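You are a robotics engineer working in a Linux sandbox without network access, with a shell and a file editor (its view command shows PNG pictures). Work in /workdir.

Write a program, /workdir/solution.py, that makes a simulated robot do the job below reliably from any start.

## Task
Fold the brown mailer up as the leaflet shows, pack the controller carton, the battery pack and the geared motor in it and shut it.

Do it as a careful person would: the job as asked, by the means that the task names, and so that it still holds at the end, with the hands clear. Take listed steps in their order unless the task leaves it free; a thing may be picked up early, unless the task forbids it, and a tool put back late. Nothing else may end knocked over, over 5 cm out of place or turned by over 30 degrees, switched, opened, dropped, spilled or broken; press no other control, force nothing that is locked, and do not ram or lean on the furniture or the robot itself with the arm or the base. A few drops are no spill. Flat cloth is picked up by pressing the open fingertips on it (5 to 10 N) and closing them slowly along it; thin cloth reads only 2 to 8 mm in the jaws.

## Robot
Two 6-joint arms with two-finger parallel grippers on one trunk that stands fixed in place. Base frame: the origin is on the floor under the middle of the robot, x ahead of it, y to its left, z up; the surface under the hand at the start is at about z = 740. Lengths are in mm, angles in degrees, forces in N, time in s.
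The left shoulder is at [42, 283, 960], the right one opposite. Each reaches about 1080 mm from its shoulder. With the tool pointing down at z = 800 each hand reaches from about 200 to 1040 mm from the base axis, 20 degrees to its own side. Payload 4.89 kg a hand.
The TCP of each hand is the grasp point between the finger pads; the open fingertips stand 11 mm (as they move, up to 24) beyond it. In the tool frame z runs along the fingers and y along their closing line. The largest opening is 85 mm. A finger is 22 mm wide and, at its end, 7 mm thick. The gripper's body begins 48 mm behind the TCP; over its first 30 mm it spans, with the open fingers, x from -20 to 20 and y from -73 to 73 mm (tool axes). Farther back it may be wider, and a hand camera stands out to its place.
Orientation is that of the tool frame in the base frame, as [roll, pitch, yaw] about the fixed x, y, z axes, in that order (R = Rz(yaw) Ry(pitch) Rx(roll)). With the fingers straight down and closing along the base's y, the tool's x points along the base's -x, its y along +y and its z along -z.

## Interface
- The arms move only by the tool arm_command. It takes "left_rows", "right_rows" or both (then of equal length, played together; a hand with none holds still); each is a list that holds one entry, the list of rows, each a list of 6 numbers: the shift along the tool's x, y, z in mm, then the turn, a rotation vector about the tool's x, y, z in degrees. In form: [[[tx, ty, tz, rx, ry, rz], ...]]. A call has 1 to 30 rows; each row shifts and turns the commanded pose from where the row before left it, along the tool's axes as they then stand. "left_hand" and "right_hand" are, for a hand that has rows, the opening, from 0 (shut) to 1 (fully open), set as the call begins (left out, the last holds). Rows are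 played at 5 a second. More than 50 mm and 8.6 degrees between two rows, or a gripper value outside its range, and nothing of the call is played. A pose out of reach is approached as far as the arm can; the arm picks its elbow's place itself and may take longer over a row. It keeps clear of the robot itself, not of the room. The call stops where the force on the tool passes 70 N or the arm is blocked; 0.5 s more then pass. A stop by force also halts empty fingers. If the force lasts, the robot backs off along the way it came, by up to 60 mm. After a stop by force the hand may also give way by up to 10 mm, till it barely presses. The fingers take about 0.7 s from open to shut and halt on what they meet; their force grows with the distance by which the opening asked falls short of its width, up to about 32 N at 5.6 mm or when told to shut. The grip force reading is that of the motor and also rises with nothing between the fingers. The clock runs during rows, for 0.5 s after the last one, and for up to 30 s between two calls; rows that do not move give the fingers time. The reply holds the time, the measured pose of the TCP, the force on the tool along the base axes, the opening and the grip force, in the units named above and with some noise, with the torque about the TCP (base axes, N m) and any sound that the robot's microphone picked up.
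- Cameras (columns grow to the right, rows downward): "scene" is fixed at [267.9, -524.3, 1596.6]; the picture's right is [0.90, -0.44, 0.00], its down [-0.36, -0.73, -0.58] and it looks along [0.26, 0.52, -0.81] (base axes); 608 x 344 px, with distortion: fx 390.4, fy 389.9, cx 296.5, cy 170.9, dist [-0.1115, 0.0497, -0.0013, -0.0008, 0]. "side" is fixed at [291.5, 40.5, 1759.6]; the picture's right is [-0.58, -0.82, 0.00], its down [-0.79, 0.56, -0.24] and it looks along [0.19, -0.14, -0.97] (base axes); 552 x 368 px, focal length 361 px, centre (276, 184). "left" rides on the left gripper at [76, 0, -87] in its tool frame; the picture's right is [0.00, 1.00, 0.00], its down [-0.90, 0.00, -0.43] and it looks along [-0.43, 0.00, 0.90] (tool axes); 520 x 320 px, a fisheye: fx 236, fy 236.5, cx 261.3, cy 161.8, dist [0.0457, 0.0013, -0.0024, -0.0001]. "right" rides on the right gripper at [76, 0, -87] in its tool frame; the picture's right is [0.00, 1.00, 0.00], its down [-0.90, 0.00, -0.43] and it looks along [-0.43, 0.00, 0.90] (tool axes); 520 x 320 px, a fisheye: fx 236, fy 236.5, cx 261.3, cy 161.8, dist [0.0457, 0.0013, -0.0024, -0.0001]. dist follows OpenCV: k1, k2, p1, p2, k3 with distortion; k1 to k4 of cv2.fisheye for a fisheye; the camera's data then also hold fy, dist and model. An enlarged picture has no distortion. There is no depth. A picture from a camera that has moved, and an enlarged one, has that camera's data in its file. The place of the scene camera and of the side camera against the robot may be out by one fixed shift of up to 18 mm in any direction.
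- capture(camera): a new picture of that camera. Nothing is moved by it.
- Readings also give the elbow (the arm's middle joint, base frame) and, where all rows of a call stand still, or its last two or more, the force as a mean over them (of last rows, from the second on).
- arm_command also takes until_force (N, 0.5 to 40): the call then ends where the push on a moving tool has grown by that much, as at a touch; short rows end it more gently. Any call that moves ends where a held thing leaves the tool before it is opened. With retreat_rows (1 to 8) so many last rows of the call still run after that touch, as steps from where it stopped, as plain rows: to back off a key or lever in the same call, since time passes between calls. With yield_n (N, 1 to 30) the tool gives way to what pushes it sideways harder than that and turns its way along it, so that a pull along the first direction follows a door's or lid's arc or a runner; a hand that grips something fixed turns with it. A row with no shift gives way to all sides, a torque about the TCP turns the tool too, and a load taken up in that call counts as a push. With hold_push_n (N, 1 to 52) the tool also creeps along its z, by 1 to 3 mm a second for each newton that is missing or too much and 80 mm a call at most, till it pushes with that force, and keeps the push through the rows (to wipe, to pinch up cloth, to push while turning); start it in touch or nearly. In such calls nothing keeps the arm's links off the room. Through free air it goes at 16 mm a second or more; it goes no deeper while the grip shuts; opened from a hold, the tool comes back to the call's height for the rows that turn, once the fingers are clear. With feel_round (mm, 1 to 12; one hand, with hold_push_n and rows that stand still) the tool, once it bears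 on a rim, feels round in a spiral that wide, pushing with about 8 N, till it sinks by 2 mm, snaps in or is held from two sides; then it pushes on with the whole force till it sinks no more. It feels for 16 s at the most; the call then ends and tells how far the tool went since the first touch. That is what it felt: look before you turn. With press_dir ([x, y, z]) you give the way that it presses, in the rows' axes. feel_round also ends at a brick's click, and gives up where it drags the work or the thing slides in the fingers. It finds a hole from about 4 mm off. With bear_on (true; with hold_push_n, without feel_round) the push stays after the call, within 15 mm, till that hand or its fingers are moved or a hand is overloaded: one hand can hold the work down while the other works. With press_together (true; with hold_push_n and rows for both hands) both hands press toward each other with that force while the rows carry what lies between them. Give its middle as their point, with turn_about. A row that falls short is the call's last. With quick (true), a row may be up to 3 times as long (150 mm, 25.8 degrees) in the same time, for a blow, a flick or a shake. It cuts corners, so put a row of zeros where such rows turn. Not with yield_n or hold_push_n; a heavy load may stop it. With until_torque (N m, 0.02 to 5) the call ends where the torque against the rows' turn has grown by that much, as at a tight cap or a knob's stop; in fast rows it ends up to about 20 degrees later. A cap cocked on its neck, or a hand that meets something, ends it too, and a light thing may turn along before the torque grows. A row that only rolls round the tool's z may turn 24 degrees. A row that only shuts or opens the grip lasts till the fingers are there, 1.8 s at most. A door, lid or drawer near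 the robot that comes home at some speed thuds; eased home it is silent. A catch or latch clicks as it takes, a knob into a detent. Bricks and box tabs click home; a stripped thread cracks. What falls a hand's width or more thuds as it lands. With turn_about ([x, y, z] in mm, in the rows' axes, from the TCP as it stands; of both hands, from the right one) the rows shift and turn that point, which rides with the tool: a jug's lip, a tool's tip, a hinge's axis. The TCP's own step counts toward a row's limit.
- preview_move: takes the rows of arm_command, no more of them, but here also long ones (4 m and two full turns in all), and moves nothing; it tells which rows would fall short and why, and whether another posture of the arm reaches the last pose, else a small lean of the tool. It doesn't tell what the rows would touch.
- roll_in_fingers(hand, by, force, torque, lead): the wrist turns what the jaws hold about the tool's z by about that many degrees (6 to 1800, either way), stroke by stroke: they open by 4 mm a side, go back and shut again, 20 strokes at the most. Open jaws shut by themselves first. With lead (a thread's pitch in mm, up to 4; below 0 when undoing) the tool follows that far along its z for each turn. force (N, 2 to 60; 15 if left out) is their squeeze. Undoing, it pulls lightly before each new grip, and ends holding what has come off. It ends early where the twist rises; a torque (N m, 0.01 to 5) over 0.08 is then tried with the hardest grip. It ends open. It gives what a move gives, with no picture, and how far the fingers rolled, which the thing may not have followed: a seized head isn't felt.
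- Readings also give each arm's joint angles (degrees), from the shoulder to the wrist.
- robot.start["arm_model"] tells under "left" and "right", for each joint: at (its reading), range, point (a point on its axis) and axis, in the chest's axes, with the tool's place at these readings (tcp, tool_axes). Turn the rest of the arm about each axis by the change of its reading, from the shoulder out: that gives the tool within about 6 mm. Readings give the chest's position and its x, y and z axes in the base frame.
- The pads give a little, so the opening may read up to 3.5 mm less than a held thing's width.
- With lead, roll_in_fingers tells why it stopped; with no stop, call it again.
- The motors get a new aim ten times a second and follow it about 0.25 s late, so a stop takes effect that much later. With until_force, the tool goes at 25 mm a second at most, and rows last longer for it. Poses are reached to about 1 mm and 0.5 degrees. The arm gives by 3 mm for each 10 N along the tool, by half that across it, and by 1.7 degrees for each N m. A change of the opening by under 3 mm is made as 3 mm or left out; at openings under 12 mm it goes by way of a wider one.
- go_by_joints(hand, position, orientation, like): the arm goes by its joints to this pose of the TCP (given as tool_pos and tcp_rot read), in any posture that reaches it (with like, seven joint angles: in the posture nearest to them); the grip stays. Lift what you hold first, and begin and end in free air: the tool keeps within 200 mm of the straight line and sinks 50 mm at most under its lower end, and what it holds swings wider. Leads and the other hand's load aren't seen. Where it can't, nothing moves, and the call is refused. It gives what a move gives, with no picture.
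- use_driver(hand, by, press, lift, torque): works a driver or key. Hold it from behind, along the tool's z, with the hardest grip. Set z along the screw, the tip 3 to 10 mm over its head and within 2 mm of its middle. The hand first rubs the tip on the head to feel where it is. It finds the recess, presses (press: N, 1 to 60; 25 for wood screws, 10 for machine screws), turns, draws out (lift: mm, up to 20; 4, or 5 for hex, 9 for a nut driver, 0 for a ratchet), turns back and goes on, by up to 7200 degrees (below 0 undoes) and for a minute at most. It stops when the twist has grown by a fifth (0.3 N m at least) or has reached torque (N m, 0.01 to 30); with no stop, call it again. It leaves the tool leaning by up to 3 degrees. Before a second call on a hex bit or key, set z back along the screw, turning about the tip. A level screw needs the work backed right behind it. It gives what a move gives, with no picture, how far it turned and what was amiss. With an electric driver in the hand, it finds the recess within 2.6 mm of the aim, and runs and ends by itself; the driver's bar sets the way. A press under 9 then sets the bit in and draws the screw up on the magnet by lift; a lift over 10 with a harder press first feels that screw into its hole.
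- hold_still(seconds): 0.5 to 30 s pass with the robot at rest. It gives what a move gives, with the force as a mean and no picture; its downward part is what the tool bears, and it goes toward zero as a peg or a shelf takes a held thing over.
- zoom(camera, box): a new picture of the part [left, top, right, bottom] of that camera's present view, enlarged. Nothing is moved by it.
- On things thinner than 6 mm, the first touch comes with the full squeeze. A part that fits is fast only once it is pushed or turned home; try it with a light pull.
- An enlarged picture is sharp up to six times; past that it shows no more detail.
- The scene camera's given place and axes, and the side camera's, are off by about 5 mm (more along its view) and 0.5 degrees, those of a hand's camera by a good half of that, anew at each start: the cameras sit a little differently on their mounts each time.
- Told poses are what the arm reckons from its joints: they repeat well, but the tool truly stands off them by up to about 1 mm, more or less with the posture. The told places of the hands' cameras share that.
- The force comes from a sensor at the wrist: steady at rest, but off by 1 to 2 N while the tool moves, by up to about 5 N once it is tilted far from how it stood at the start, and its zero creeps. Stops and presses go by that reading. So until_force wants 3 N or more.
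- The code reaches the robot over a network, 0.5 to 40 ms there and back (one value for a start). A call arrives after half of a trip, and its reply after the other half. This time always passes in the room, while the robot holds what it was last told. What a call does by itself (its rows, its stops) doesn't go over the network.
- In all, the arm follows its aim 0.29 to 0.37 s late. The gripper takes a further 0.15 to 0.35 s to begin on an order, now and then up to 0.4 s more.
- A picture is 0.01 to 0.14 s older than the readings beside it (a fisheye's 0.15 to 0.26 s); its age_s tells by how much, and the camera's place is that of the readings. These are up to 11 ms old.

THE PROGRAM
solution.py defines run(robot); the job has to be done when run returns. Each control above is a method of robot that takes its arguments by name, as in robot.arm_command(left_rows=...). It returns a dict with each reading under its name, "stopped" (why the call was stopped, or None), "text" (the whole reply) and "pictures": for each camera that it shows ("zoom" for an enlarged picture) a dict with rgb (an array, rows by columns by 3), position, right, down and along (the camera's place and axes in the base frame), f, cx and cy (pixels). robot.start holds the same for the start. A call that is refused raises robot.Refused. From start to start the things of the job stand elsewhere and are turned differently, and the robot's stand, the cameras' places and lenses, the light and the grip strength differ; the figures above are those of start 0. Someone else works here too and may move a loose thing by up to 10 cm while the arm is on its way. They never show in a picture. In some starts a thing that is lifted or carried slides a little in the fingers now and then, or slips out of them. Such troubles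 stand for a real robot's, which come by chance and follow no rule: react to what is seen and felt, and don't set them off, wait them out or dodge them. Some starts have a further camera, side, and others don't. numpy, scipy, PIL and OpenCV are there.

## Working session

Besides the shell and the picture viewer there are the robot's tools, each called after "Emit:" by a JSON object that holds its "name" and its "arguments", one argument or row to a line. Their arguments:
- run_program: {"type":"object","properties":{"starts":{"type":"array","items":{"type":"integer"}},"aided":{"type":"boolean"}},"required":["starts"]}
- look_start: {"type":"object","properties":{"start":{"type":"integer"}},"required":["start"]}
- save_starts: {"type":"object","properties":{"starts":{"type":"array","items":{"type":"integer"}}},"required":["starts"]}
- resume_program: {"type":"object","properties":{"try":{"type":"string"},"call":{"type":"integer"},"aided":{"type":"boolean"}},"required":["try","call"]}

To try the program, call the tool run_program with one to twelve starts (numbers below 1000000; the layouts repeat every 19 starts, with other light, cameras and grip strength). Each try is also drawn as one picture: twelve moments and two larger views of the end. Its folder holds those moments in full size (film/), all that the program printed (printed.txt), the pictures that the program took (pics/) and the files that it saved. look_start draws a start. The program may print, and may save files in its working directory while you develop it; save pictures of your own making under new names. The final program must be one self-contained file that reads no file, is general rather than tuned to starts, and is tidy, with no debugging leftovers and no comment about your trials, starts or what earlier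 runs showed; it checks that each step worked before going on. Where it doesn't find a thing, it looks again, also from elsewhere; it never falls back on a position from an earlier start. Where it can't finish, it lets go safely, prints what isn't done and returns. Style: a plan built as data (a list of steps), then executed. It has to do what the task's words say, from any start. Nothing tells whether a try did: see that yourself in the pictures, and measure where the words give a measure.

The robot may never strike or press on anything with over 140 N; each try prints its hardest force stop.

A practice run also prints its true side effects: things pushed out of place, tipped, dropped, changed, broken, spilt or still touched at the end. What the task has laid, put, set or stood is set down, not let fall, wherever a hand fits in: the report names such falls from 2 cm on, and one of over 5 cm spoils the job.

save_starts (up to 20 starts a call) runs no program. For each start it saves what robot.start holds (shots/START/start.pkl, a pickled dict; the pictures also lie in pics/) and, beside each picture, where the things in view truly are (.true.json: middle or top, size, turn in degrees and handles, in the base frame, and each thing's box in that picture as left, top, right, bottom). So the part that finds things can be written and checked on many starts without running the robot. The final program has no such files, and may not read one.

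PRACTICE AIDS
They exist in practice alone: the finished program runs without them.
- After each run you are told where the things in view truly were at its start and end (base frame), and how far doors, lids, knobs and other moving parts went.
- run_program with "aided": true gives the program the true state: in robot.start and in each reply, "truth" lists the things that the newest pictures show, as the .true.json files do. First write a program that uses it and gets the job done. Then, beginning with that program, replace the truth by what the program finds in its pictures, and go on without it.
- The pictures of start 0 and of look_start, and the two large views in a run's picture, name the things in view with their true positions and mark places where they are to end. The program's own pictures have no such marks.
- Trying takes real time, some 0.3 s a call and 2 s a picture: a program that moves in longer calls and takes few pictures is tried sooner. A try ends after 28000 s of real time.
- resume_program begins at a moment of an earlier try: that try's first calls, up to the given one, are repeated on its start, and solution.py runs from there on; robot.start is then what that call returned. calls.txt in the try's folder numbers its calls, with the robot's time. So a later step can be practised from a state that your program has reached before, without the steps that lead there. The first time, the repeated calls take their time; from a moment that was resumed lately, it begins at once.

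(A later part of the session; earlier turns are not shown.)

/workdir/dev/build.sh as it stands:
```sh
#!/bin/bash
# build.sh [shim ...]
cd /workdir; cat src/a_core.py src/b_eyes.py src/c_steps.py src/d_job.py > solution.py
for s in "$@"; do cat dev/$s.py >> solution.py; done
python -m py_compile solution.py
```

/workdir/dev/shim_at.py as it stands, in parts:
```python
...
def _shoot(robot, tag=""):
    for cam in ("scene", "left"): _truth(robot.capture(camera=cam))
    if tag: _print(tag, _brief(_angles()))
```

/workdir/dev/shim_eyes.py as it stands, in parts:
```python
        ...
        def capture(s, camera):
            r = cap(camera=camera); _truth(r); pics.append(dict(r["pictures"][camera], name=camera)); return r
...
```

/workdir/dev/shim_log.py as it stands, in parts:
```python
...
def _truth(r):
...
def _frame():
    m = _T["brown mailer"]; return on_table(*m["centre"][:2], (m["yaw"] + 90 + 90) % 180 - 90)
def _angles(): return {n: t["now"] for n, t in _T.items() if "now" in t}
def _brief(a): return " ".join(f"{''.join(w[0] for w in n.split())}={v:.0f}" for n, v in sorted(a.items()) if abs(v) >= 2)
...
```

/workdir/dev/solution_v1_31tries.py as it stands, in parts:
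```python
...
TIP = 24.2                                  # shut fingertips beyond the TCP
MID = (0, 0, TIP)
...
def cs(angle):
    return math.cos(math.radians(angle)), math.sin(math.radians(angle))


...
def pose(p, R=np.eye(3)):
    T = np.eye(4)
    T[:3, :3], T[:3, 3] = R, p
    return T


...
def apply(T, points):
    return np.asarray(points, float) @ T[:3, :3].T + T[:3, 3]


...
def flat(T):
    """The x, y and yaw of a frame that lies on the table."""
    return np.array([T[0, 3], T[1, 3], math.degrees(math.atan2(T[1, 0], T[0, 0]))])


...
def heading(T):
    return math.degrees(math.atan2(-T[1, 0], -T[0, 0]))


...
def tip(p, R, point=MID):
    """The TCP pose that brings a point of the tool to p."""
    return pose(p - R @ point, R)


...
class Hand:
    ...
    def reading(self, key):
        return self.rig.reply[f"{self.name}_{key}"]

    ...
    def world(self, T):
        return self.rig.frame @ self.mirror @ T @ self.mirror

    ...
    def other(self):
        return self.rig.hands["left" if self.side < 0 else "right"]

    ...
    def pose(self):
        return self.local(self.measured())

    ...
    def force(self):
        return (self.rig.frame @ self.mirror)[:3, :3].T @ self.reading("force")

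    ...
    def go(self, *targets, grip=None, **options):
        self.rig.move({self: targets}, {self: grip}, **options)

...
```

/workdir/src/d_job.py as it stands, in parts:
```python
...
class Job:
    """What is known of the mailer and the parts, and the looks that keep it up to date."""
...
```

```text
truly, at the start (base frame, mm): brown mailer middle [326.0, 4.0, 741.0], turned -79.0 degrees; controller carton middle [531.0, -316.0, 749.0], turned 46.0 degrees; brown mailer inside top [330.0, 5.0, 743.0], turned -79.0 degrees; battery pack middle [575.0, 194.0, 749.0], turned -70.0 degrees; geared motor middle [594.0, 318.0, 749.0], turned 18.0 degrees; leaflet middle [785.0, -73.0, 873.0], turned -93.0 degrees; brown mailer left lid wing middle [485.0, 143.0, 741.0], turned to 0.0 degrees (shut 90.0, open 0.0); brown mailer tuck flap middle [589.0, 55.0, 741.0], turned to -0.0 degrees (shut 90.0, open 0.0); brown mailer right lid wing middle [525.0, -66.0, 741.0], turned to 0.0 degrees (shut 90.0, open 0.0); brown mailer lid middle [504.0, 38.0, 741.0], turned to -0.0 degrees (shut 90.0, open 0.0); brown mailer left back ear middle [393.0, 135.0, 741.0], turned to 0.0 degrees (shut 90.0, open 0.0); brown mailer right back ear middle [437.0, -93.0, 741.0], turned to 0.0 degrees (shut 90.0, open 0.0); brown mailer right inner wall middle [363.0, -189.0, 741.0], turned to 0.0 degrees (shut 90.0, open 0.0); brown mailer right wall top middle [357.0, -155.0, 741.0], turned to 0.0 degrees (shut 90.0, open 0.0); brown mailer back wall middle [416.0, 21.0, 741.0], turned to -0.0 degrees (shut 90.0, open 0.0); brown mailer right outer wall middle [350.0, -120.0, 741.0], turned to -0.0 degrees (shut 90.0, open 0.0)
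truly, at the end (base frame, mm): brown mailer middle [452.0, -3.0, 741.0], turned -85.0 degrees; controller carton middle [448.0, -50.0, 752.0], turned 1.0 degrees; brown mailer inside top [456.0, -2.0, 743.0], turned -85.0 degrees; battery pack middle [451.0, 52.0, 752.0], turned 7.0 degrees; geared motor middle [454.0, 6.0, 752.0], turned 6.0 degrees; brown mailer right wall top middle [460.0, -93.0, 806.0], turned to 93.3 degrees (shut 90.0, open 0.0); brown mailer left wall top middle [444.0, 87.0, 806.0], turned to 91.9 degrees (shut 90.0, open 0.0); brown mailer right lid wing middle [460.0, -84.0, 780.0], turned to 89.7 degrees (shut 90.0, open 0.0); brown mailer left lid wing middle [445.0, 79.0, 780.0], turned to 89.1 degrees (shut 90.0, open 0.0); brown mailer right outer wall middle [460.0, -96.0, 774.0], turned to 89.6 degrees (shut 90.0, open 0.0); brown mailer left outer wall middle [444.0, 90.0, 774.0], turned to 89.6 degrees (shut 90.0, open 0.0); brown mailer right inner wall middle [460.0, -89.0, 774.0], turned to 86.1 degrees (shut 90.0, open 0.0); brown mailer left inner wall middle [444.0, 83.0, 774.0], turned to 87.5 degrees (shut 90.0, open 0.0); brown mailer right front ear middle [427.0, -95.0, 773.0], turned to 89.5 degrees (shut 90.0, open 0.0); brown mailer left back ear middle [476.0, 90.0, 772.0], turned to 89.5 degrees (shut 90.0, open 0.0); brown mailer left front ear middle [411.0, 84.0, 773.0], turned to 89.5 degrees (shut 90.0, open 0.0)
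truly, parts that move: brown mailer left lid wing turns from 90 (shut) to 0 (open) degrees: 0 at the start, 0 to 150 on the way, 89.1 at the end; brown mailer tuck flap turns from 90 (shut) to 0 (open) degrees: -0 at the start, -32.6 to 112 on the way, 88.4 at the end; brown mailer right lid wing turns from 90 (shut) to 0 (open) degrees: 0 at the start, 0 to 155.5 on the way, 89.7 at the end; brown mailer lid turns from 90 (shut) to 0 (open) degrees: -0 at the start, -55.1 to 91.2 on the way, 91.2 at the end; brown mailer left back ear turns from 90 (shut) to 0 (open) degrees: 0 at the start, -1 to 147.4 on the way, 89.5 at the end; brown mailer right back ear turns from 90 (shut) to 0 (open) degrees: 0 at the start, -3.8 to 149.1 on the way, 89.5 at the end; brown mailer right inner wall turns from 90 (shut) to 0 (open) degrees: 0 at the start, 0 to 107.1 on the way, 86.1 at the end; brown mailer right wall top turns from 90 (shut) to 0 (open) degrees: 0 at the start, 0 to 99.6 on the way, 93.3 at the end
The mailer is packed and shut.

start 731042: the program ran to its end; ended at 722 s after 430 calls; force stops 0; side effects: none; picture: runs/112_start731042/film.png
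truly, at the start (base frame, mm): brown mailer middle [360.0, 31.0, 741.0], turned -108.0 degrees; controller carton middle [416.0, -311.0, 749.0], turned 142.0 degrees; brown mailer inside top [363.0, 30.0, 743.0], turned -108.0 degrees; battery pack middle [534.0, 185.0, 749.0], turned 161.0 degrees; geared motor middle [345.0, 326.0, 749.0], turned 52.0 degrees; brown mailer right lid wing middle [501.0, -125.0, 741.0], turned to 0.0 degrees (shut 90.0, open 0.0); brown mailer right back ear middle [410.0, -107.0, 741.0], turned to 0.0 degrees (shut 90.0, open 0.0); brown mailer tuck flap middle [615.0, -50.0, 741.0], turned to -0.0 degrees (shut 90.0, open 0.0); brown mailer lid middle [533.0, -24.0, 741.0], turned to -0.0 degrees (shut 90.0, open 0.0); leaflet middle [783.0, -32.0, 873.0], turned -92.0 degrees; brown mailer back wall middle [447.0, 4.0, 741.0], turned to -0.0 degrees (shut 90.0, open 0.0); brown mailer right wall top middle [311.0, -123.0, 741.0], turned to 0.0 degrees (shut 90.0, open 0.0); brown mailer right inner wall middle [300.0, -157.0, 741.0], turned to 0.0 degrees (shut 90.0, open 0.0); brown mailer right outer wall middle [322.0, -89.0, 741.0], turned to -0.0 degrees (shut 90.0, open 0.0); brown mailer left inner wall middle [419.0, 219.0, 741.0], turned to 0.0 degrees (shut 90.0, open 0.0); brown mailer left wall top middle [409.0, 186.0, 741.0], turned to 0.0 degrees (shut 90.0, open 0.0)
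truly, at the end (base frame, mm): brown mailer middle [444.0, 25.0, 741.0], turned -90.0 degrees; controller carton middle [442.0, -22.0, 752.0], turned 179.0 degrees; brown mailer inside top [448.0, 25.0, 743.0], turned -90.0 degrees; battery pack middle [446.0, 79.0, 752.0], turned -179.0 degrees; geared motor middle [443.0, 32.0, 752.0], turned 0.0 degrees; brown mailer right wall top middle [443.0, -65.0, 806.0], turned to 93.0 degrees (shut 90.0, open 0.0); brown mailer left wall top middle [444.0, 115.0, 806.0], turned to 92.4 degrees (shut 90.0, open 0.0); brown mailer right lid wing middle [444.0, -57.0, 780.0], turned to 89.1 degrees (shut 90.0, open 0.0); brown mailer left lid wing middle [444.0, 107.0, 780.0], turned to 89.1 degrees (shut 90.0, open 0.0); brown mailer right outer wall middle [443.0, -69.0, 774.0], turned to 89.6 degrees (shut 90.0, open 0.0); brown mailer left outer wall middle [444.0, 119.0, 774.0], turned to 89.6 degrees (shut 90.0, open 0.0); brown mailer right inner wall middle [443.0, -61.0, 774.0], turned to 86.4 degrees (shut 90.0, open 0.0); brown mailer left inner wall middle [444.0, 111.0, 774.0], turned to 86.9 degrees (shut 90.0, open 0.0); brown mailer right front ear middle [410.0, -65.0, 773.0], turned to 89.5 degrees (shut 90.0, open 0.0); brown mailer right back ear middle [475.0, -65.0, 772.0], turned to 89.5 degrees (shut 90.0, open 0.0); brown mailer left front ear middle [411.0, 115.0, 773.0], turned to 89.5 degrees (shut 90.0, open 0.0)
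truly, parts that move: brown mailer right lid wing turns from 90 (shut) to 0 (open) degrees: 0 at the start, 0 to 153.9 on the way, 89.1 at the end; brown mailer right back ear turns from 90 (shut) to 0 (open) degrees: 0 at the start, -1.3 to 149.8 on the way, 89.5 at the end; brown mailer tuck flap turns from 90 (shut) to 0 (open) degrees: -0 at the start, -32.4 to 108.5 on the way, 88.4 at the end; brown mailer lid turns from 90 (shut) to 0 (open) degrees: -0 at the start, -53.6 to 91.2 on the way, 91.2 at the end; brown mailer back wall turns from 90 (shut) to 0 (open) degrees: -0 at the start, -0.2 to 135.9 on the way, 91.1 at the end; brown mailer right wall top turns from 90 (shut) to 0 (open) degrees: 0 at the start, 0 to 99.6 on the way, 93 at the end; brown mailer right inner wall turns from 90 (shut) to 0 (open) degrees: 0 at the start, 0 to 108 on the way, 86.4 at the end; brown mailer right outer wall turns from 90 (shut) to 0 (open) degrees: -0 at the start, -0 to 90.4 on the way, 89.6 at the end
pack the battery pack: the battery pack is not in the jaws
The mailer is packed and shut.

start 731043: the program ran to its end; ended at 716 s after 430 calls; force stops 0; side effects: none; picture: runs/112_start731043/film.png
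truly, at the start (base frame, mm): brown mailer middle [385.0, 22.0, 741.0], turned -96.0 degrees; controller carton middle [288.0, -405.0, 749.0], turned -59.0 degrees; brown mailer inside top [389.0, 21.0, 743.0], turned -96.0 degrees; battery pack middle [252.0, 204.0, 749.0], turned 89.0 degrees; geared motor middle [421.0, 338.0, 749.0], turned -106.0 degrees; brown mailer right lid wing middle [554.0, -104.0, 741.0], turned to 0.0 degrees (shut 90.0, open 0.0); brown mailer right back ear middle [462.0, -104.0, 741.0], turned to 0.0 degrees (shut 90.0, open 0.0); leaflet middle [787.0, -78.0, 873.0], turned -94.0 degrees; brown mailer right inner wall middle [363.0, -174.0, 741.0], turned to 0.0 degrees (shut 90.0, open 0.0); brown mailer right wall top middle [367.0, -139.0, 741.0], turned to 0.0 degrees (shut 90.0, open 0.0); brown mailer left lid wing middle [578.0, 107.0, 741.0], turned to 0.0 degrees (shut 90.0, open 0.0); brown mailer right outer wall middle [371.0, -104.0, 741.0], turned to -0.0 degrees (shut 90.0, open 0.0); brown mailer lid middle [566.0, 1.0, 741.0], turned to -0.0 degrees (shut 90.0, open 0.0); brown mailer back wall middle [476.0, 11.0, 741.0], turned to -0.0 degrees (shut 90.0, open 0.0); brown mailer left back ear middle [488.0, 127.0, 741.0], turned to 0.0 degrees (shut 90.0, open 0.0); brown mailer tuck flap middle [651.0, -8.0, 741.0], turned to -0.0 degrees (shut 90.0, open 0.0)
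truly, at the end (base frame, mm): brown mailer middle [452.0, 14.0, 741.0], turned -90.0 degrees; controller carton middle [453.0, -34.0, 752.0], turned -2.0 degrees; brown mailer inside top [456.0, 14.0, 743.0], turned -90.0 degrees; battery pack middle [457.0, 68.0, 752.0], turned -179.0 degrees; geared motor middle [456.0, 21.0, 752.0], turned 180.0 degrees; brown mailer right wall top middle [452.0, -76.0, 806.0], turned to 93.1 degrees (shut 90.0, open 0.0); brown mailer left wall top middle [453.0, 104.0, 806.0], turned to 92.1 degrees (shut 90.0, open 0.0); brown mailer right lid wing middle [452.0, -69.0, 780.0], turned to 89.1 degrees (shut 90.0, open 0.0); brown mailer left lid wing middle [453.0, 96.0, 780.0], turned to 89.1 degrees (shut 90.0, open 0.0); brown mailer right outer wall middle [451.0, -80.0, 774.0], turned to 89.6 degrees (shut 90.0, open 0.0); brown mailer left outer wall middle [453.0, 107.0, 774.0], turned to 89.6 degrees (shut 90.0, open 0.0); brown mailer right inner wall middle [452.0, -73.0, 774.0], turned to 86.3 degrees (shut 90.0, open 0.0); brown mailer left inner wall middle [453.0, 100.0, 774.0], turned to 87.2 degrees (shut 90.0, open 0.0); brown mailer right front ear middle [418.0, -76.0, 773.0], turned to 89.5 degrees (shut 90.0, open 0.0); brown mailer right back ear middle [484.0, -76.0, 772.0], turned to 89.5 degrees (shut 90.0, open 0.0); brown mailer left front ear middle [419.0, 104.0, 773.0], turned to 89.5 degrees (shut 90.0, open 0.0)
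truly, parts that move: brown mailer right lid wing turns from 90 (shut) to 0 (open) degrees: 0 at the start, -0.4 to 153.7 on the way, 89.1 at the end; brown mailer right back ear turns from 90 (shut) to 0 (open) degrees: 0 at the start, -1.2 to 149.4 on the way, 89.5 at the end; brown mailer right inner wall turns from 90 (shut) to 0 (open) degrees: 0 at the start, 0 to 106.9 on the way, 86.3 at the end; brown mailer right wall top turns from 90 (shut) to 0 (open) degrees: 0 at the start, 0 to 99.7 on the way, 93.1 at the end; brown mailer left lid wing turns from 90 (shut) to 0 (open) degrees: 0 at the start, -0.6 to 152.1 on the way, 89.1 at the end; brown mailer right outer wall turns from 90 (shut) to 0 (open) degrees: -0 at the start, -0 to 90.4 on the way, 89.6 at the end; brown mailer lid turns from 90 (shut) to 0 (open) degrees: -0 at the start, -54.5 to 91.2 on the way, 91.2 at the end; brown mailer back wall turns from 90 (shut) to 0 (open) degrees: -0 at the start, -0.3 to 136.2 on the way, 91.1 at the end
pack the geared motor: stopped in row 1 (left hand): the held thing left the tool; the commanded pose is now the measured one
The mailer is packed and shut.

start 731044: the program ran to its end; ended at 695 s after 412 calls; force stops 0; side effects: none; picture: runs/112_start731044/film.png
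truly, at the start (base frame, mm): brown mailer middle [381.0, -74.0, 741.0], turned -90.0 degrees; controller carton middle [560.0, -345.0, 749.0], turned 126.0 degrees; brown mailer inside top [385.0, -74.0, 743.0], turned -90.0 degrees; battery pack middle [342.0, 295.0, 749.0], turned -75.0 degrees; geared motor middle [551.0, 264.0, 749.0], turned 178.0 degrees; brown mailer right lid wing middle [564.0, -178.0, 741.0], turned to 0.0 degrees (shut 90.0, open 0.0); leaflet middle [833.0, -64.0, 873.0], turned -90.0 degrees; brown mailer left inner wall middle [380.0, 124.0, 741.0], turned to 0.0 degrees (shut 90.0, open 0.0); brown mailer left lid wing middle [562.0, 34.0, 741.0], turned to 0.0 degrees (shut 90.0, open 0.0); brown mailer left back ear middle [471.0, 43.0, 741.0], turned to 0.0 degrees (shut 90.0, open 0.0); brown mailer left wall top middle [380.0, 88.0, 741.0], turned to 0.0 degrees (shut 90.0, open 0.0); brown mailer tuck flap middle [649.0, -72.0, 741.0], turned to -0.0 degrees (shut 90.0, open 0.0); brown mailer right back ear middle [472.0, -189.0, 741.0], turned to 0.0 degrees (shut 90.0, open 0.0); brown mailer left outer wall middle [380.0, 52.0, 741.0], turned to -0.0 degrees (shut 90.0, open 0.0); brown mailer lid middle [563.0, -72.0, 741.0], turned to -0.0 degrees (shut 90.0, open 0.0); brown mailer right inner wall middle [383.0, -271.0, 741.0], turned to 0.0 degrees (shut 90.0, open 0.0)
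truly, at the end (base frame, mm): brown mailer middle [450.0, -62.0, 741.0], turned -90.0 degrees; controller carton middle [455.0, -110.0, 752.0], turned 179.0 degrees; brown mailer inside top [454.0, -62.0, 743.0], turned -90.0 degrees; battery pack middle [456.0, -8.0, 752.0], turned 1.0 degrees; geared motor middle [455.0, -56.0, 752.0], turned 180.0 degrees; brown mailer right wall top middle [450.0, -152.0, 806.0], turned to 93.7 degrees (shut 90.0, open 0.0); brown mailer left wall top middle [450.0, 28.0, 806.0], turned to 92.0 degrees (shut 90.0, open 0.0); brown mailer right lid wing middle [451.0, -145.0, 780.0], turned to 89.1 degrees (shut 90.0, open 0.0); brown mailer left lid wing middle [451.0, 20.0, 780.0], turned to 90.3 degrees (shut 90.0, open 0.0); brown mailer right outer wall middle [450.0, -156.0, 774.0], turned to 89.6 degrees (shut 90.0, open 0.0); brown mailer left outer wall middle [450.0, 31.0, 774.0], turned to 89.6 degrees (shut 90.0, open 0.0); brown mailer right inner wall middle [450.0, -149.0, 774.0], turned to 85.7 degrees (shut 90.0, open 0.0); brown mailer left inner wall middle [450.0, 24.0, 774.0], turned to 87.3 degrees (shut 90.0, open 0.0); brown mailer right front ear middle [417.0, -152.0, 773.0], turned to 89.5 degrees (shut 90.0, open 0.0); brown mailer right back ear middle [482.0, -152.0, 772.0], turned to 89.5 degrees (shut 90.0, open 0.0); brown mailer left front ear middle [417.0, 28.0, 773.0], turned to 89.5 degrees (shut 90.0, open 0.0)
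truly, parts that move: brown mailer right lid wing turns from 90 (shut) to 0 (open) degrees: 0 at the start, 0 to 152.3 on the way, 89.1 at the end; brown mailer left inner wall turns from 90 (shut) to 0 (open) degrees: 0 at the start, 0 to 109.8 on the way, 87.3 at the end; brown mailer left lid wing turns from 90 (shut) to 0 (open) degrees: 0 at the start, -0.2 to 156.6 on the way, 90.3 at the end; brown mailer left back ear turns from 90 (shut) to 0 (open) degrees: 0 at the start, -2.5 to 146.9 on the way, 89.5 at the end; brown mailer left wall top turns from 90 (shut) to 0 (open) degrees: 0 at the start, 0 to 97.9 on the way, 92 at the end; brown mailer tuck flap turns from 90 (shut) to 0 (open) degrees: -0 at the start, -32.1 to 113.1 on the way, 88.4 at the end; brown mailer right back ear turns from 90 (shut) to 0 (open) degrees: 0 at the start, -1.2 to 150.7 on the way, 89.5 at the end; brown mailer left outer wall turns from 90 (shut) to 0 (open) degrees: -0 at the start, -0.2 to 90.4 on the way, 89.6 at the end
pack the battery pack: the battery pack is not in the jaws
The mailer is packed and shut.

start 731045: the program ran to its end; ended at 716 s after 421 calls; force stops 0; side effects: none; picture: runs/112_start731045/film.png
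truly, at the start (base frame, mm): brown mailer middle [333.0, 34.0, 741.0], turned -70.0 degrees; controller carton middle [425.0, -403.0, 749.0], turned 143.0 degrees; brown mailer inside top [337.0, 36.0, 743.0], turned -70.0 degrees; battery pack middle [593.0, 305.0, 749.0], turned -45.0 degrees; geared motor middle [297.0, 370.0, 749.0], turned -154.0 degrees; leaflet middle [780.0, 31.0, 873.0], turned -92.0 degrees; brown mailer right lid wing middle [541.0, -3.0, 741.0], turned to 0.0 degrees (shut 90.0, open 0.0); brown mailer right back ear middle [458.0, -44.0, 741.0], turned to 0.0 degrees (shut 90.0, open 0.0); brown mailer left lid wing middle [468.0, 196.0, 741.0], turned to 0.0 degrees (shut 90.0, open 0.0); brown mailer right inner wall middle [401.0, -151.0, 741.0], turned to 0.0 degrees (shut 90.0, open 0.0); brown mailer right wall top middle [389.0, -118.0, 741.0], turned to 0.0 degrees (shut 90.0, open 0.0); brown mailer tuck flap middle [585.0, 126.0, 741.0], turned to -0.0 degrees (shut 90.0, open 0.0); brown mailer right outer wall middle [377.0, -84.0, 741.0], turned to -0.0 degrees (shut 90.0, open 0.0); brown mailer left back ear middle [378.0, 174.0, 741.0], turned to 0.0 degrees (shut 90.0, open 0.0); brown mailer lid middle [504.0, 97.0, 741.0], turned to -0.0 degrees (shut 90.0, open 0.0); brown mailer back wall middle [419.0, 66.0, 741.0], turned to -0.0 degrees (shut 90.0, open 0.0)
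truly, at the end (base frame, mm): brown mailer right wall top middle [441.0, -66.0, 806.0], turned to 93.1 degrees (shut 90.0, open 0.0); brown mailer left wall top middle [449.0, 114.0, 806.0], turned to 92.1 degrees (shut 90.0, open 0.0); brown mailer right lid wing middle [442.0, -58.0, 780.0], turned to 89.5 degrees (shut 90.0, open 0.0); brown mailer left lid wing middle [449.0, 106.0, 780.0], turned to 89.1 degrees (shut 90.0, open 0.0); brown mailer right outer wall middle [441.0, -70.0, 774.0], turned to 89.6 degrees (shut 90.0, open 0.0); brown mailer left outer wall middle [449.0, 117.0, 774.0], turned to 89.6 degrees (shut 90.0, open 0.0); brown mailer right inner wall middle [441.0, -62.0, 774.0], turned to 86.3 degrees (shut 90.0, open 0.0); brown mailer left inner wall middle [449.0, 110.0, 774.0], turned to 87.3 degrees (shut 90.0, open 0.0); brown mailer lid middle [445.0, 24.0, 804.0], turned to 91.3 degrees (shut 90.0, open 0.0); brown mailer back wall middle [503.0, 21.0, 774.0], turned to 91.0 degrees (shut 90.0, open 0.0); brown mailer front wall middle [385.0, 27.0, 774.0], turned to 89.4 degrees (shut 90.0, open 0.0); leaflet middle [780.0, 31.0, 873.0], turned -92.0 degrees
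truly, parts that move: brown mailer right lid wing turns from 90 (shut) to 0 (open) degrees: 0 at the start, -0.1 to 155.1 on the way, 89.5 at the end; brown mailer right back ear turns from 90 (shut) to 0 (open) degrees: 0 at the start, -2.4 to 149.6 on the way, 89.5 at the end; brown mailer left lid wing turns from 90 (shut) to 0 (open) degrees: 0 at the start, -1.2 to 152.6 on the way, 89.1 at the end; brown mailer right inner wall turns from 90 (shut) to 0 (open) degrees: 0 at the start, 0 to 109.8 on the way, 86.3 at the end; brown mailer right wall top turns from 90 (shut) to 0 (open) degrees: 0 at the start, 0 to 99.6 on the way, 93.1 at the end; brown mailer tuck flap turns from 90 (shut) to 0 (open) degrees: -0 at the start, -32.3 to 111.7 on the way, 88.2 at the end; brown mailer right outer wall turns from 90 (shut) to 0 (open) degrees: -0 at the start, -0.1 to 90.4 on the way, 89.6 at the end; brown mailer left back ear turns from 90 (shut) to 0 (open) degrees: 0 at the start, -1.3 to 148.7 on the way, 89.5 at the end
The mailer is packed and shut.

start 731046: the program ran to its end; ended at 705 s after 424 calls; force stops 1, the hardest at 70 N; side effects: none; picture: runs/112_start731046/film.png
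truly, at the start (base frame, mm): brown mailer middle [572.0, -88.0, 741.0], turned -75.0 degrees; controller carton middle [687.0, -424.0, 749.0], turned -174.0 degrees; brown mailer inside top [576.0, -87.0, 743.0], turned -75.0 degrees; battery pack middle [575.0, 381.0, 749.0], turned 36.0 degrees; geared motor middle [817.0, 127.0, 749.0], turned 99.0 degrees; brown mailer right inner wall middle [624.0, -278.0, 741.0], turned to 0.0 degrees (shut 90.0, open 0.0); brown mailer right wall top middle [615.0, -244.0, 741.0], turned to 0.0 degrees (shut 90.0, open 0.0); brown mailer right outer wall middle [605.0, -210.0, 741.0], turned to -0.0 degrees (shut 90.0, open 0.0); brown mailer right front ear middle [516.0, -224.0, 741.0], turned to -0.0 degrees (shut 90.0, open 0.0); brown mailer right back ear middle [690.0, -176.0, 741.0], turned to 0.0 degrees (shut 90.0, open 0.0); brown mailer left inner wall middle [519.0, 102.0, 741.0], turned to 0.0 degrees (shut 90.0, open 0.0); brown mailer left back ear middle [628.0, 48.0, 741.0], turned to 0.0 degrees (shut 90.0, open 0.0); brown mailer left wall top middle [529.0, 68.0, 741.0], turned to 0.0 degrees (shut 90.0, open 0.0); brown mailer left lid wing middle [719.0, 62.0, 741.0], turned to 0.0 degrees (shut 90.0, open 0.0); brown mailer left outer wall middle [538.0, 33.0, 741.0], turned to -0.0 degrees (shut 90.0, open 0.0); brown mailer right lid wing middle [775.0, -142.0, 741.0], turned to 0.0 degrees (shut 90.0, open 0.0)
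truly, at the end (base frame, mm): brown mailer middle [521.0, -74.0, 741.0], turned -92.0 degrees; controller carton middle [521.0, -121.0, 752.0], turned 177.0 degrees; brown mailer inside top [525.0, -74.0, 743.0], turned -92.0 degrees; battery pack middle [525.0, -19.0, 752.0], turned -1.0 degrees; geared motor middle [523.0, -67.0, 752.0], turned 178.0 degrees; brown mailer right wall top middle [518.0, -164.0, 806.0], turned to 93.6 degrees (shut 90.0, open 0.0); brown mailer left wall top middle [525.0, 16.0, 806.0], turned to 91.9 degrees (shut 90.0, open 0.0); brown mailer right lid wing middle [519.0, -156.0, 780.0], turned to 89.1 degrees (shut 90.0, open 0.0); brown mailer left lid wing middle [525.0, 8.0, 780.0], turned to 89.1 degrees (shut 90.0, open 0.0); brown mailer right outer wall middle [518.0, -168.0, 774.0], turned to 89.6 degrees (shut 90.0, open 0.0); brown mailer left outer wall middle [525.0, 19.0, 774.0], turned to 89.6 degrees (shut 90.0, open 0.0); brown mailer right inner wall middle [518.0, -160.0, 774.0], turned to 85.8 degrees (shut 90.0, open 0.0); brown mailer left inner wall middle [525.0, 12.0, 774.0], turned to 87.4 degrees (shut 90.0, open 0.0); brown mailer left front ear middle [492.0, 17.0, 773.0], turned to 89.5 degrees (shut 90.0, open 0.0); brown mailer right back ear middle [550.0, -165.0, 772.0], turned to 89.5 degrees (shut 90.0, open 0.0); brown mailer right front ear middle [485.0, -163.0, 773.0], turned to 89.5 degrees (shut 90.0, open 0.0)
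truly, parts that move: brown mailer right inner wall turns from 90 (shut) to 0 (open) degrees: 0 at the start, 0 to 108.2 on the way, 85.8 at the end; brown mailer right wall top turns from 90 (shut) to 0 (open) degrees: 0 at the start, 0 to 99.5 on the way, 93.6 at the end; brown mailer right outer wall turns from 90 (shut) to 0 (open) degrees: -0 at the start, -0.1 to 90.4 on the way, 89.6 at the end; brown mailer right front ear turns from 90 (shut) to 0 (open) degrees: -0 at the start, -0 to 148.6 on the way, 89.5 at the end; brown mailer right back ear turns from 90 (shut) to 0 (open) degrees: 0 at the start, -1.3 to 148.6 on the way, 89.5 at the end; brown mailer left inner wall turns from 90 (shut) to 0 (open) degrees: 0 at the start, 0 to 109.5 on the way, 87.4 at the end; brown mailer left back ear turns from 90 (shut) to 0 (open) degrees: 0 at the start, -1.3 to 147.3 on the way, 89.5 at the end; brown mailer left wall top turns from 90 (shut) to 0 (open) degrees: 0 at the start, 0 to 98.8 on the way, 91.9 at the end
fold the front wall up: stopped in row 3 (left hand): the force on the tool passed its limit at 70 N (the readings are from after the stop); the commanded pose is now the measured one
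fold the front wall up: the front wall stands at 22 degrees
The mailer is packed and shut.

start 731047: the program ran to its end; ended at 644 s after 388 calls; force stops 0; side effects: none; picture: runs/112_start731047/film.png
truly, at the start (base frame, mm): brown mailer middle [387.0, 27.0, 741.0], turned -78.0 degrees; controller carton middle [409.0, -316.0, 749.0], turned -175.0 degrees; brown mailer inside top [391.0, 28.0, 743.0], turned -78.0 degrees; battery pack middle [375.0, 324.0, 749.0], turned 152.0 degrees; geared motor middle [430.0, 424.0, 749.0], turned -87.0 degrees; brown mailer right back ear middle [499.0, -68.0, 741.0], turned to 0.0 degrees (shut 90.0, open 0.0); brown mailer right lid wing middle [587.0, -39.0, 741.0], turned to 0.0 degrees (shut 90.0, open 0.0); brown mailer right wall top middle [421.0, -131.0, 741.0], turned to 0.0 degrees (shut 90.0, open 0.0); brown mailer right outer wall middle [413.0, -96.0, 741.0], turned to -0.0 degrees (shut 90.0, open 0.0); brown mailer right inner wall middle [428.0, -166.0, 741.0], turned to 0.0 degrees (shut 90.0, open 0.0); brown mailer back wall middle [477.0, 46.0, 741.0], turned to -0.0 degrees (shut 90.0, open 0.0); brown mailer lid middle [565.0, 65.0, 741.0], turned to -0.0 degrees (shut 90.0, open 0.0); brown mailer left lid wing middle [544.0, 169.0, 741.0], turned to 0.0 degrees (shut 90.0, open 0.0); brown mailer left back ear middle [452.0, 160.0, 741.0], turned to 0.0 degrees (shut 90.0, open 0.0); brown mailer tuck flap middle [649.0, 82.0, 741.0], turned to -0.0 degrees (shut 90.0, open 0.0); brown mailer left inner wall middle [347.0, 220.0, 741.0], turned to 0.0 degrees (shut 90.0, open 0.0)
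truly, at the end (base frame, mm): brown mailer middle [445.0, 22.0, 741.0], turned -89.0 degrees; controller carton middle [445.0, -26.0, 752.0], turned -180.0 degrees; brown mailer inside top [449.0, 22.0, 743.0], turned -89.0 degrees; battery pack middle [448.0, 76.0, 752.0], turned -177.0 degrees; geared motor middle [448.0, 28.0, 752.0], turned 1.0 degrees; brown mailer right wall top middle [447.0, -69.0, 806.0], turned to 92.9 degrees (shut 90.0, open 0.0); brown mailer left wall top middle [443.0, 112.0, 806.0], turned to 92.3 degrees (shut 90.0, open 0.0); brown mailer right lid wing middle [447.0, -61.0, 780.0], turned to 89.1 degrees (shut 90.0, open 0.0); brown mailer left lid wing middle [444.0, 103.0, 780.0], turned to 90.1 degrees (shut 90.0, open 0.0); brown mailer right outer wall middle [447.0, -72.0, 774.0], turned to 89.6 degrees (shut 90.0, open 0.0); brown mailer left outer wall middle [443.0, 115.0, 774.0], turned to 89.6 degrees (shut 90.0, open 0.0); brown mailer right inner wall middle [446.0, -65.0, 774.0], turned to 86.4 degrees (shut 90.0, open 0.0); brown mailer left inner wall middle [443.0, 108.0, 774.0], turned to 87.1 degrees (shut 90.0, open 0.0); brown mailer right front ear middle [414.0, -69.0, 773.0], turned to 89.5 degrees (shut 90.0, open 0.0); brown mailer left front ear middle [410.0, 111.0, 773.0], turned to 89.5 degrees (shut 90.0, open 0.0); brown mailer left back ear middle [475.0, 112.0, 772.0], turned to 89.5 degrees (shut 90.0, open 0.0)
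truly, parts that move: brown mailer right back ear turns from 90 (shut) to 0 (open) degrees: 0 at the start, -1.8 to 147.8 on the way, 89.5 at the end; brown mailer right lid wing turns from 90 (shut) to 0 (open) degrees: 0 at the start, 0 to 153.5 on the way, 89.1 at the end; brown mailer right wall top turns from 90 (shut) to 0 (open) degrees: 0 at the start, 0 to 99.7 on the way, 92.9 at the end; brown mailer right outer wall turns from 90 (shut) to 0 (open) degrees: -0 at the start, -0.2 to 90.4 on the way, 89.6 at the end; brown mailer right inner wall turns from 90 (shut) to 0 (open) degrees: 0 at the start, 0 to 107.4 on the way, 86.4 at the end; brown mailer back wall turns from 90 (shut) to 0 (open) degrees: -0 at the start, -0.1 to 135.7 on the way, 91 at the end; brown mailer lid turns from 90 (shut) to 0 (open) degrees: -0 at the start, -54.2 to 90.9 on the way, 90.9 at the end; brown mailer left lid wing turns from 90 (shut) to 0 (open) degrees: 0 at the start, -0.1 to 156.1 on the way, 90.1 at the end
The mailer is packed and shut.
```

```bash
cd /workdir; grep -l "front wall up" runs/*/printed.txt | while read f; do echo "$f: $(grep 'front wall up' $f | cut -c25-75 | tr '\n' '|')"; done | tail -24; for v in v1_31tries v2 v3; do echo "--- $v"; diff <(sed -n '/^def lift_flap/,/^def fold_back/p' dev/solution_$v.py) <(sed -n '/^def lift_flap/,/^def fold_back/p' dev/solution_v4.py); done; for s in 731037 731046; do sed -n 13,62p runs/112_start$s/calls.txt | awk '{printf "%s:%.1f%s ", $1, $2-p, ($4=="arm_command"?"":substr($4,1,1)); p=$2}'; echo; done
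```

```text
runs/057_start0/printed.txt: stopped in row 2 (left hand): the force on the tool|
runs/059_start23/printed.txt: a pose is out of reach|
runs/060_start23/printed.txt: a pose is out of reach|the front wall stands at 1 degrees|a pose is out of reach|the front wall stands at 1 degrees|a pose is out of reach|the front wall stands at 0 degrees|a pose is out of reach|the front wall stands at 0 degrees|ave failed. Not done: fold the front wall up, clear|
runs/060_start35/printed.txt: a pose is out of reach|the front wall stands at 1 degrees|a pose is out of reach|the front wall stands at 1 degrees|a pose is out of reach|the front wall stands at 1 degrees|a pose is out of reach|the front wall stands at 1 degrees|ave failed. Not done: fold the front wall up, clear|
runs/061_start35/printed.txt: stopped in row 2 (left hand): the force on the tool|the front wall stands at 1 degrees|stopped in row 3 (left hand): the force on the tool|the front wall stands at 5 degrees|stopped in row 2 (left hand): the force on the tool|the front wall stands at 7 degrees|
runs/063_start24/printed.txt: stopped in row 2 (right hand): the force on the too|the front wall stands at 4 degrees|
runs/064_start22/printed.txt: stopped in row 2 (left hand): the force on the tool|the front wall stands at 3 degrees|stopped in row 3 (left hand): the force on the tool|the front wall stands at 11 degrees|
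runs/064_start29/printed.txt: stopped in row 3 (left hand): the force on the tool|the front wall stands at 0 degrees|
runs/064_start37/printed.txt: stopped in row 3 (right hand): the force on the too|the front wall stands at 5 degrees|
runs/067_start34/printed.txt: stopped in row 2 (right hand): the force on the too|the front wall stands at -0 degrees|stopped in row 3 (right hand): the force on the too|the front wall stands at 0 degrees|stopped in row 3 (right hand): the force on the too|the front wall stands at -0 degrees|stopped in row 3 (right hand): the force on the too|the front wall stands at 0 degrees|stopped in row 3 (right hand): the force on the too|the front wall stands at 1 degrees| failed. Not done: fold the front wall up, clear th|
runs/067_start48/printed.txt: stopped in row 3 (left hand): the force on the tool|the front wall stands at -0 degrees|
runs/069_start103/printed.txt: stopped in row 3 (left hand): the force on the tool|the front wall stands at 8 degrees|
runs/103_start731035/printed.txt: stopped in row 3 (left hand): the force on the tool|the front wall stands at -0 degrees|stopped in row 3 (left hand): the force on the tool|the front wall stands at 4 degrees|
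runs/112_start731037/printed.txt: stopped in row 3 (left hand): the force on the tool|the front wall stands at 6 degrees|stopped in row 3 (left hand): the force on the tool|the front wall stands at 19 degrees|stopped in row 10 (left hand): the force on the too|the front wall stands at 23 degrees|
runs/112_start731046/printed.txt: stopped in row 3 (left hand): the force on the tool|the front wall stands at 22 degrees|
--- v1_31tries
--- v2
--- v3
13:14.3 14:2.5 15:1.3 16:2.1 17:3.8 18:1.5 19:1.3 20:1.1 21:1.5 22:1.1 23:1.9 24:1.1 25:0.9 26:1.3 27:3.7 28:0.9 29:1.3 30:3.5 31:4.1 32:2.3 33:1.1h 34:0.0c 35:0.0c 36:3.3 37:1.3 38:1.7 39:3.5 40:1.5 41:1.3 42:1.1 43:1.5 44:1.0 45:2.0 46:1.1 47:0.9 48:1.3 49:3.7 50:0.9 51:1.3 52:3.5 53:4.1 54:2.3 55:1.0h 56:0.0c 57:0.1c 58:3.2 59:1.3 60:2.1 61:3.5 62:2.4 
13:13.7 14:2.3 15:1.2 16:2.0 17:2.6 18:1.6 19:1.2 20:1.0 21:1.4 22:1.0 23:1.9 24:1.0 25:0.9 26:1.2 27:3.6 28:0.8 29:1.2 30:3.4 31:3.0 32:2.3 33:1.0h 34:0.0c 35:0.0c 36:2.9 37:1.2 38:1.6 39:2.7 40:3.6 41:5.5h 42:2.0 43:2.0 44:3.0 45:1.0h 46:0.0c 47:0.1c 48:3.4 49:1.0h 50:0.0c 51:1.5 52:1.9 53:2.4 54:0.8 55:1.4 56:0.8 57:1.6 58:1.6 59:0.8 60:1.8 61:2.2 62:1.2 
```

```bash
cd /workdir; cat > dev/x.py <<'EOF'


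def run(robot):
    job = Job(robot); rig = job.rig; _truth(robot.start)
    _shoot(robot, "start"); _truth(robot.capture(camera="right"))
    rig.frame = _frame(); _print(flat(rig.frame), _brief(_angles()))
    for h in rig.hands.values():
        _print(h.name, apply(h.pose, MID), heading(h.pose), h.force, h.reading("joint angles"))
    hand = min(rig.hands.values(), key=lambda h: h.pose[0, 3])
    x0, y0, z0 = apply(hand.pose, (-11, 0, TIP)); r0 = -59 - x0
    for angle in range(10, 66, 6):
        c, s = cs(angle)
        try: hand.go(tip((-59 - r0 * c, y0, r0 * s - 1 + 3), hand.pose[:3, :3], (-11, 0, TIP)))
        except Trouble as t: _print(t); break
        _truth(rig.reply)
        _print(angle, apply(hand.pose, (-11, 0, TIP)), hand.force, hand.other.force, _brief(_angles()))
EOF
dev/build.sh shim_log shim_at x
```

```text
(no output)
```

Emit:
{"name": "resume_program", "arguments": {
  "try": "112_start731046",
  "call": 23,
  "aided": true
}}

```text
start 731046: the program ran to its end; ended at 40 s after 15 calls; force stops 0; side effects: kit mailer is still touched; picture: runs/113_start731046/film.png
truly, at the start (base frame, mm): brown mailer middle [572.0, -88.0, 741.0], turned -75.0 degrees; controller carton middle [687.0, -424.0, 749.0], turned -174.0 degrees; brown mailer inside top [576.0, -87.0, 743.0], turned -75.0 degrees; battery pack middle [575.0, 381.0, 749.0], turned 36.0 degrees; geared motor middle [817.0, 127.0, 749.0], turned 99.0 degrees; brown mailer right inner wall middle [624.0, -278.0, 741.0], turned to 0.0 degrees (shut 90.0, open 0.0); brown mailer right wall top middle [615.0, -244.0, 741.0], turned to 0.0 degrees (shut 90.0, open 0.0); brown mailer right outer wall middle [605.0, -210.0, 741.0], turned to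 -0.0 degrees (shut 90.0, open 0.0); brown mailer right front ear middle [516.0, -224.0, 741.0], turned to -0.0 degrees (shut 90.0, open 0.0); brown mailer right back ear middle [690.0, -176.0, 741.0], turned to 0.0 degrees (shut 90.0, open 0.0); brown mailer left inner wall middle [519.0, 102.0, 741.0], turned to 0.0 degrees (shut 90.0, open 0.0); brown mailer left back ear middle [628.0, 48.0, 741.0], turned to 0.0 degrees (shut 90.0, open 0.0); brown mailer left wall top middle [529.0, 68.0, 741.0], turned to 0.0 degrees (shut 90.0, open 0.0); brown mailer left lid wing middle [719.0, 62.0, 741.0], turned to 0.0 degrees (shut 90.0, open 0.0); brown mailer left outer wall middle [538.0, 33.0, 741.0], turned to -0.0 degrees (shut 90.0, open 0.0); brown mailer right lid wing middle [775.0, -142.0, 741.0], turned to 0.0 degrees (shut 90.0, open 0.0)
truly, at the end (base frame, mm): brown mailer middle [572.0, -89.0, 741.0], turned -75.0 degrees; controller carton middle [687.0, -424.0, 749.0], turned -174.0 degrees; brown mailer inside top [576.0, -88.0, 743.0], turned -75.0 degrees; battery pack middle [575.0, 381.0, 749.0], turned 36.0 degrees; geared motor middle [817.0, 127.0, 749.0], turned 99.0 degrees; brown mailer back wall middle [661.0, -64.0, 741.0], turned to 0.0 degrees (shut 90.0, open 0.0); brown mailer front wall middle [486.0, -113.0, 752.0], turned to 18.5 degrees (shut 90.0, open 0.0); brown mailer left outer wall middle [539.0, 33.0, 742.0], turned to 0.0 degrees (shut 90.0, open 0.0); brown mailer left back ear middle [628.0, 47.0, 742.0], turned to 0.0 degrees (shut 90.0, open 0.0); brown mailer left front ear middle [456.0, 0.0, 751.0], turned to 0.0 degrees (shut 90.0, open 0.0); brown mailer left wall top middle [529.0, 67.0, 742.0], turned to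 -0.0 degrees (shut 90.0, open 0.0); brown mailer lid middle [747.0, -40.0, 742.0], turned to -0.0 degrees (shut 90.0, open 0.0); brown mailer right front ear middle [518.0, -224.0, 751.0], turned to -0.0 degrees (shut 90.0, open 0.0); brown mailer right back ear middle [690.0, -177.0, 742.0], turned to 0.0 degrees (shut 90.0, open 0.0); brown mailer right outer wall middle [606.0, -210.0, 742.0], turned to 0.0 degrees (shut 90.0, open 0.0); brown mailer left lid wing middle [719.0, 62.0, 742.0], turned to 0.0 degrees (shut 90.0, open 0.0)
truly, parts that move: brown mailer right inner wall turns from 90 (shut) to 0 (open) degrees: 0 at the start, 0 to 0 on the way, 0 at the end; brown mailer right wall top turns from 90 (shut) to 0 (open) degrees: 0 at the start, 0 to 0 on the way, 0 at the end; brown mailer right outer wall turns from 90 (shut) to 0 (open) degrees: -0 at the start, -0 to -0 on the way, 0 at the end; brown mailer right front ear turns from 90 (shut) to 0 (open) degrees: -0 at the start, -0 to -0 on the way, -0 at the end; brown mailer right back ear turns from 90 (shut) to 0 (open) degrees: 0 at the start, 0 to 0 on the way, 0 at the end; brown mailer left inner wall turns from 90 (shut) to 0 (open) degrees: 0 at the start, 0 to 0 on the way, -0 at the end; brown mailer left back ear turns from 90 (shut) to 0 (open) degrees: 0 at the start, 0 to 0 on the way, 0 at the end; brown mailer left wall top turns from 90 (shut) to 0 (open) degrees: 0 at the start, 0 to 0 on the way, -0 at the end
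start fw=6
[572. -89.  15.] fw=6
left [34.4 20.8  8.8] -90.30000000000001 [ 1.2  4.6 32.6] [20.6, 44.1, 0.0, 106.3, 173.8, 62.0, -48.5]
right [-135.1  -26.4    6.3] -4.09999999999999 [-10.6   0.5  -1.2] [24.6, 24.5, 0.0, 122.8, 144.5, 89.6, 5.5]
10 [-122.9  -27.2   13. ] [-11.   -0.5  -1.4] [ 1.4  4.5 32.8] fw=12
16 [-121.2  -27.1   19.5] [-10.2  -0.5  -1.2] [ 1.6  4.1 32.4] fw=18
22 [-118.6  -27.2   26.4] [-8.5 -0.3 -0.9] [ 1.2  4.2 32.6] fw=25
28 [-115.1  -27.1   32.9] [-7.   0.9  0.3] [ 1.3  4.7 32.6] fw=31
34 [-111.3  -27.2   39.1] [-5.7  1.2  0.6] [ 1.4  4.6 32.6] fw=38
40 [-107.   -27.3   44.4] [-4.6  0.5 -0.7] [ 1.2  4.1 32.8] fw=44
46 [-100.2  -27.4   50.1] [-0.1  0.1  0.2] [ 1.5  4.4 32.9] fw=18
52 [-94.8 -27.4  55.2] [-0.2  0.1  0.6] [ 1.3  4.1 33. ] fw=18
58 [-93.9 -27.1  56.7] [ 0.  -0.5 -0.4] [ 1.1  4.1 33.1] fw=18
64 [-88.2 -27.3  60.4] [-0.2  0.1  0.1] [ 0.9  3.8 32.6] fw=18
```

```bash
cd /workdir; cat > dev/x.py <<'EOF'


def run(robot):
    job = Job(robot); rig = job.rig; _truth(robot.start)
    _shoot(robot, "start"); _truth(robot.capture(camera="right"))
    rig.frame = _frame(); _print(flat(rig.frame), _brief(_angles()))
    for h in rig.hands.values():
        _print(h.name, apply(h.pose, MID), heading(h.pose), h.force, h.reading("joint angles"), h.reading("elbow"))
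    hand = min(rig.hands.values(), key=lambda h: h.pose[0, 3])
    x0, y0, z0 = apply(hand.pose, (-11, 0, TIP)); r0 = -59 - x0 + hand.force[0] / 2.2
    R = hand.pose[:3, :3]
    hand.aim = hand.world(tip((-59 - r0, y0, 7), R, (-11, 0, TIP)))
    for angle in range(12, 66, 5):
        c, s = cs(angle); r = r0 + np.interp(angle, [0, 24, 46, 62], [0.4, 1.4, 0.9, 0.4])
        try: hand.go(tip((-59 - r * c, y0, r * s - 1), R, (-11, 0, TIP)))
        except Trouble as t: _print(t); _shoot(robot); break
        _truth(rig.reply)
        _print(angle, apply(hand.pose, (-11, 0, TIP)), hand.force, hand.other.force, _brief(_angles()))
EOF
dev/build.sh shim_log shim_at x
```

```text
(no output)
```

Emit:
{"name": "resume_program", "arguments": {
  "try": "112_start731037",
  "call": 23,
  "aided": true
}}

```text
start 731037: the program ran to its end; ended at 42 s after 14 calls; force stops 0; side effects: kit mailer is still touched; kit mailer front is still touched; picture: runs/114_start731037/film.png
truly, at the start (base frame, mm): brown mailer middle [372.0, -113.0, 741.0], turned -114.0 degrees; controller carton middle [408.0, -372.0, 749.0], turned 76.0 degrees; brown mailer inside top [376.0, -115.0, 743.0], turned -114.0 degrees; battery pack middle [298.0, 217.0, 749.0], turned -87.0 degrees; geared motor middle [463.0, 233.0, 749.0], turned 22.0 degrees; brown mailer right lid wing middle [494.0, -285.0, 741.0], turned to 0.0 degrees (shut 90.0, open 0.0); brown mailer tuck flap middle [616.0, -224.0, 741.0], turned to -0.0 degrees (shut 90.0, open 0.0); brown mailer lid middle [538.0, -188.0, 741.0], turned to -0.0 degrees (shut 90.0, open 0.0); brown mailer right back ear middle [407.0, -256.0, 741.0], turned to 0.0 degrees (shut 90.0, open 0.0); brown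 mailer left inner wall middle [454.0, 66.0, 741.0], turned to 0.0 degrees (shut 90.0, open 0.0); brown mailer left wall top middle [439.0, 34.0, 741.0], turned to 0.0 degrees (shut 90.0, open 0.0); leaflet middle [787.0, -83.0, 873.0], turned -88.0 degrees; brown mailer back wall middle [456.0, -151.0, 741.0], turned to -0.0 degrees (shut 90.0, open 0.0); brown mailer left back ear middle [503.0, -45.0, 741.0], turned to 0.0 degrees (shut 90.0, open 0.0); brown mailer left outer wall middle [425.0, 2.0, 741.0], turned to -0.0 degrees (shut 90.0, open 0.0); brown mailer left lid wing middle [582.0, -92.0, 741.0], turned to 0.0 degrees (shut 90.0, open 0.0)
truly, at the end (base frame, mm): brown mailer middle [373.0, -113.0, 741.0], turned -114.0 degrees; controller carton middle [408.0, -372.0, 749.0], turned 76.0 degrees; brown mailer inside top [377.0, -115.0, 743.0], turned -114.0 degrees; battery pack middle [298.0, 217.0, 749.0], turned -87.0 degrees; geared motor middle [463.0, 233.0, 749.0], turned 22.0 degrees; brown mailer front wall middle [304.0, -82.0, 769.0], turned to 58.7 degrees (shut 90.0, open 0.0); brown mailer back wall middle [457.0, -151.0, 741.0], turned to 0.0 degrees (shut 90.0, open 0.0); brown mailer left outer wall middle [425.0, 1.0, 741.0], turned to 0.0 degrees (shut 90.0, open 0.0); brown mailer left back ear middle [503.0, -45.0, 742.0], turned to 0.0 degrees (shut 90.0, open 0.0); brown mailer left front ear middle [353.0, 24.0, 768.0], turned to 0.0 degrees (shut 90.0, open 0.0); brown mailer left wall top middle [440.0, 34.0, 742.0], turned to -0.0 degrees (shut 90.0, open 0.0); brown mailer lid middle [538.0, -189.0, 742.0], turned to -0.0 degrees (shut 90.0, open 0.0); brown mailer right front ear middle [257.0, -188.0, 768.0], turned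 to -0.0 degrees (shut 90.0, open 0.0); brown mailer right back ear middle [407.0, -257.0, 742.0], turned to 0.0 degrees (shut 90.0, open 0.0); brown mailer left lid wing middle [583.0, -92.0, 742.0], turned to 0.0 degrees (shut 90.0, open 0.0); brown mailer right outer wall middle [321.0, -228.0, 741.0], turned to 0.0 degrees (shut 90.0, open 0.0)
truly, parts that move: brown mailer right lid wing turns from 90 (shut) to 0 (open) degrees: 0 at the start, 0 to 0 on the way, 0 at the end; brown mailer tuck flap turns from 90 (shut) to 0 (open) degrees: -0 at the start, -0 to -0 on the way, -0 at the end; brown mailer lid turns from 90 (shut) to 0 (open) degrees: -0 at the start, -0 to -0 on the way, -0 at the end; brown mailer right back ear turns from 90 (shut) to 0 (open) degrees: 0 at the start, 0 to 0 on the way, 0 at the end; brown mailer left inner wall turns from 90 (shut) to 0 (open) degrees: 0 at the start, 0 to 0 on the way, -0 at the end; brown mailer left wall top turns from 90 (shut) to 0 (open) degrees: 0 at the start, 0 to 0 on the way, -0 at the end; brown mailer back wall turns from 90 (shut) to 0 (open) degrees: -0 at the start, -0 to -0 on the way, 0 at the end; brown mailer left back ear turns from 90 (shut) to 0 (open) degrees: 0 at the start, 0 to 0 on the way, 0 at the end
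start fw=5
[ 373. -113.  -24.] fw=5
left [35.  20.2  8. ] -91.19999999999999 [ 0.6 -0.8 35. ] [29.1, 37.5, 0.0, 113.0, 154.3, 54.2, -84.5] [282.1, 287.9, 1297.1]
right [-134.5  -27.7    6.6] -3.5000000000000013 [-13.1  -0.7  -0.3] [42.9, 18.7, 0.0, 133.9, 151.4, 87.4, 63.3] [155.0, -322.2, 1363.0]
12 [-122.6  -28.3   10.1] [-11.7  -0.5  -0.8] [ 0.4 -1.4 34.9] fw=9
17 [-121.8  -28.    15.2] [-11.9  -0.4  -0.7] [ 0.9 -0.9 34.4] fw=14
22 [-120.3  -28.3   20.5] [-11.7   0.2  -0.5] [ 1.1 -0.8 35.2] fw=18
27 [-118.4  -28.2   26. ] [-12.7   0.1   1. ] [ 0.9 -1.2 35.2] fw=23
32 [-115.9  -28.1   30.5] [-13.5   1.5   2.2] [ 1.9  0.7 34.9] fw=28
37 [-113.1  -28.1   35.7] [-14.   -0.    4.5] [ 1.9  0.9 34.7] fw=33
42 [-110.   -28.3   40.5] [-13.9   0.9   5.8] [ 2.1  0.6 34.4] fw=38
47 [-106.5  -28.2   44.5] [-15.1   0.8   9.1] [ 2.3  0.9 34.3] fw=43
52 [-101.9  -28.1   48.9] [-14.5   3.5  11. ] [ 2.6  1.  35. ] fw=48
57 [-97.5 -28.2  52.5] [-13.7   4.   12.1] [ 2.6  1.  34.2] fw=54
62 [-92.8 -27.9  55.9] [-13.1   5.2  14.6] [ 3.3  0.8 34.6] fw=59
```

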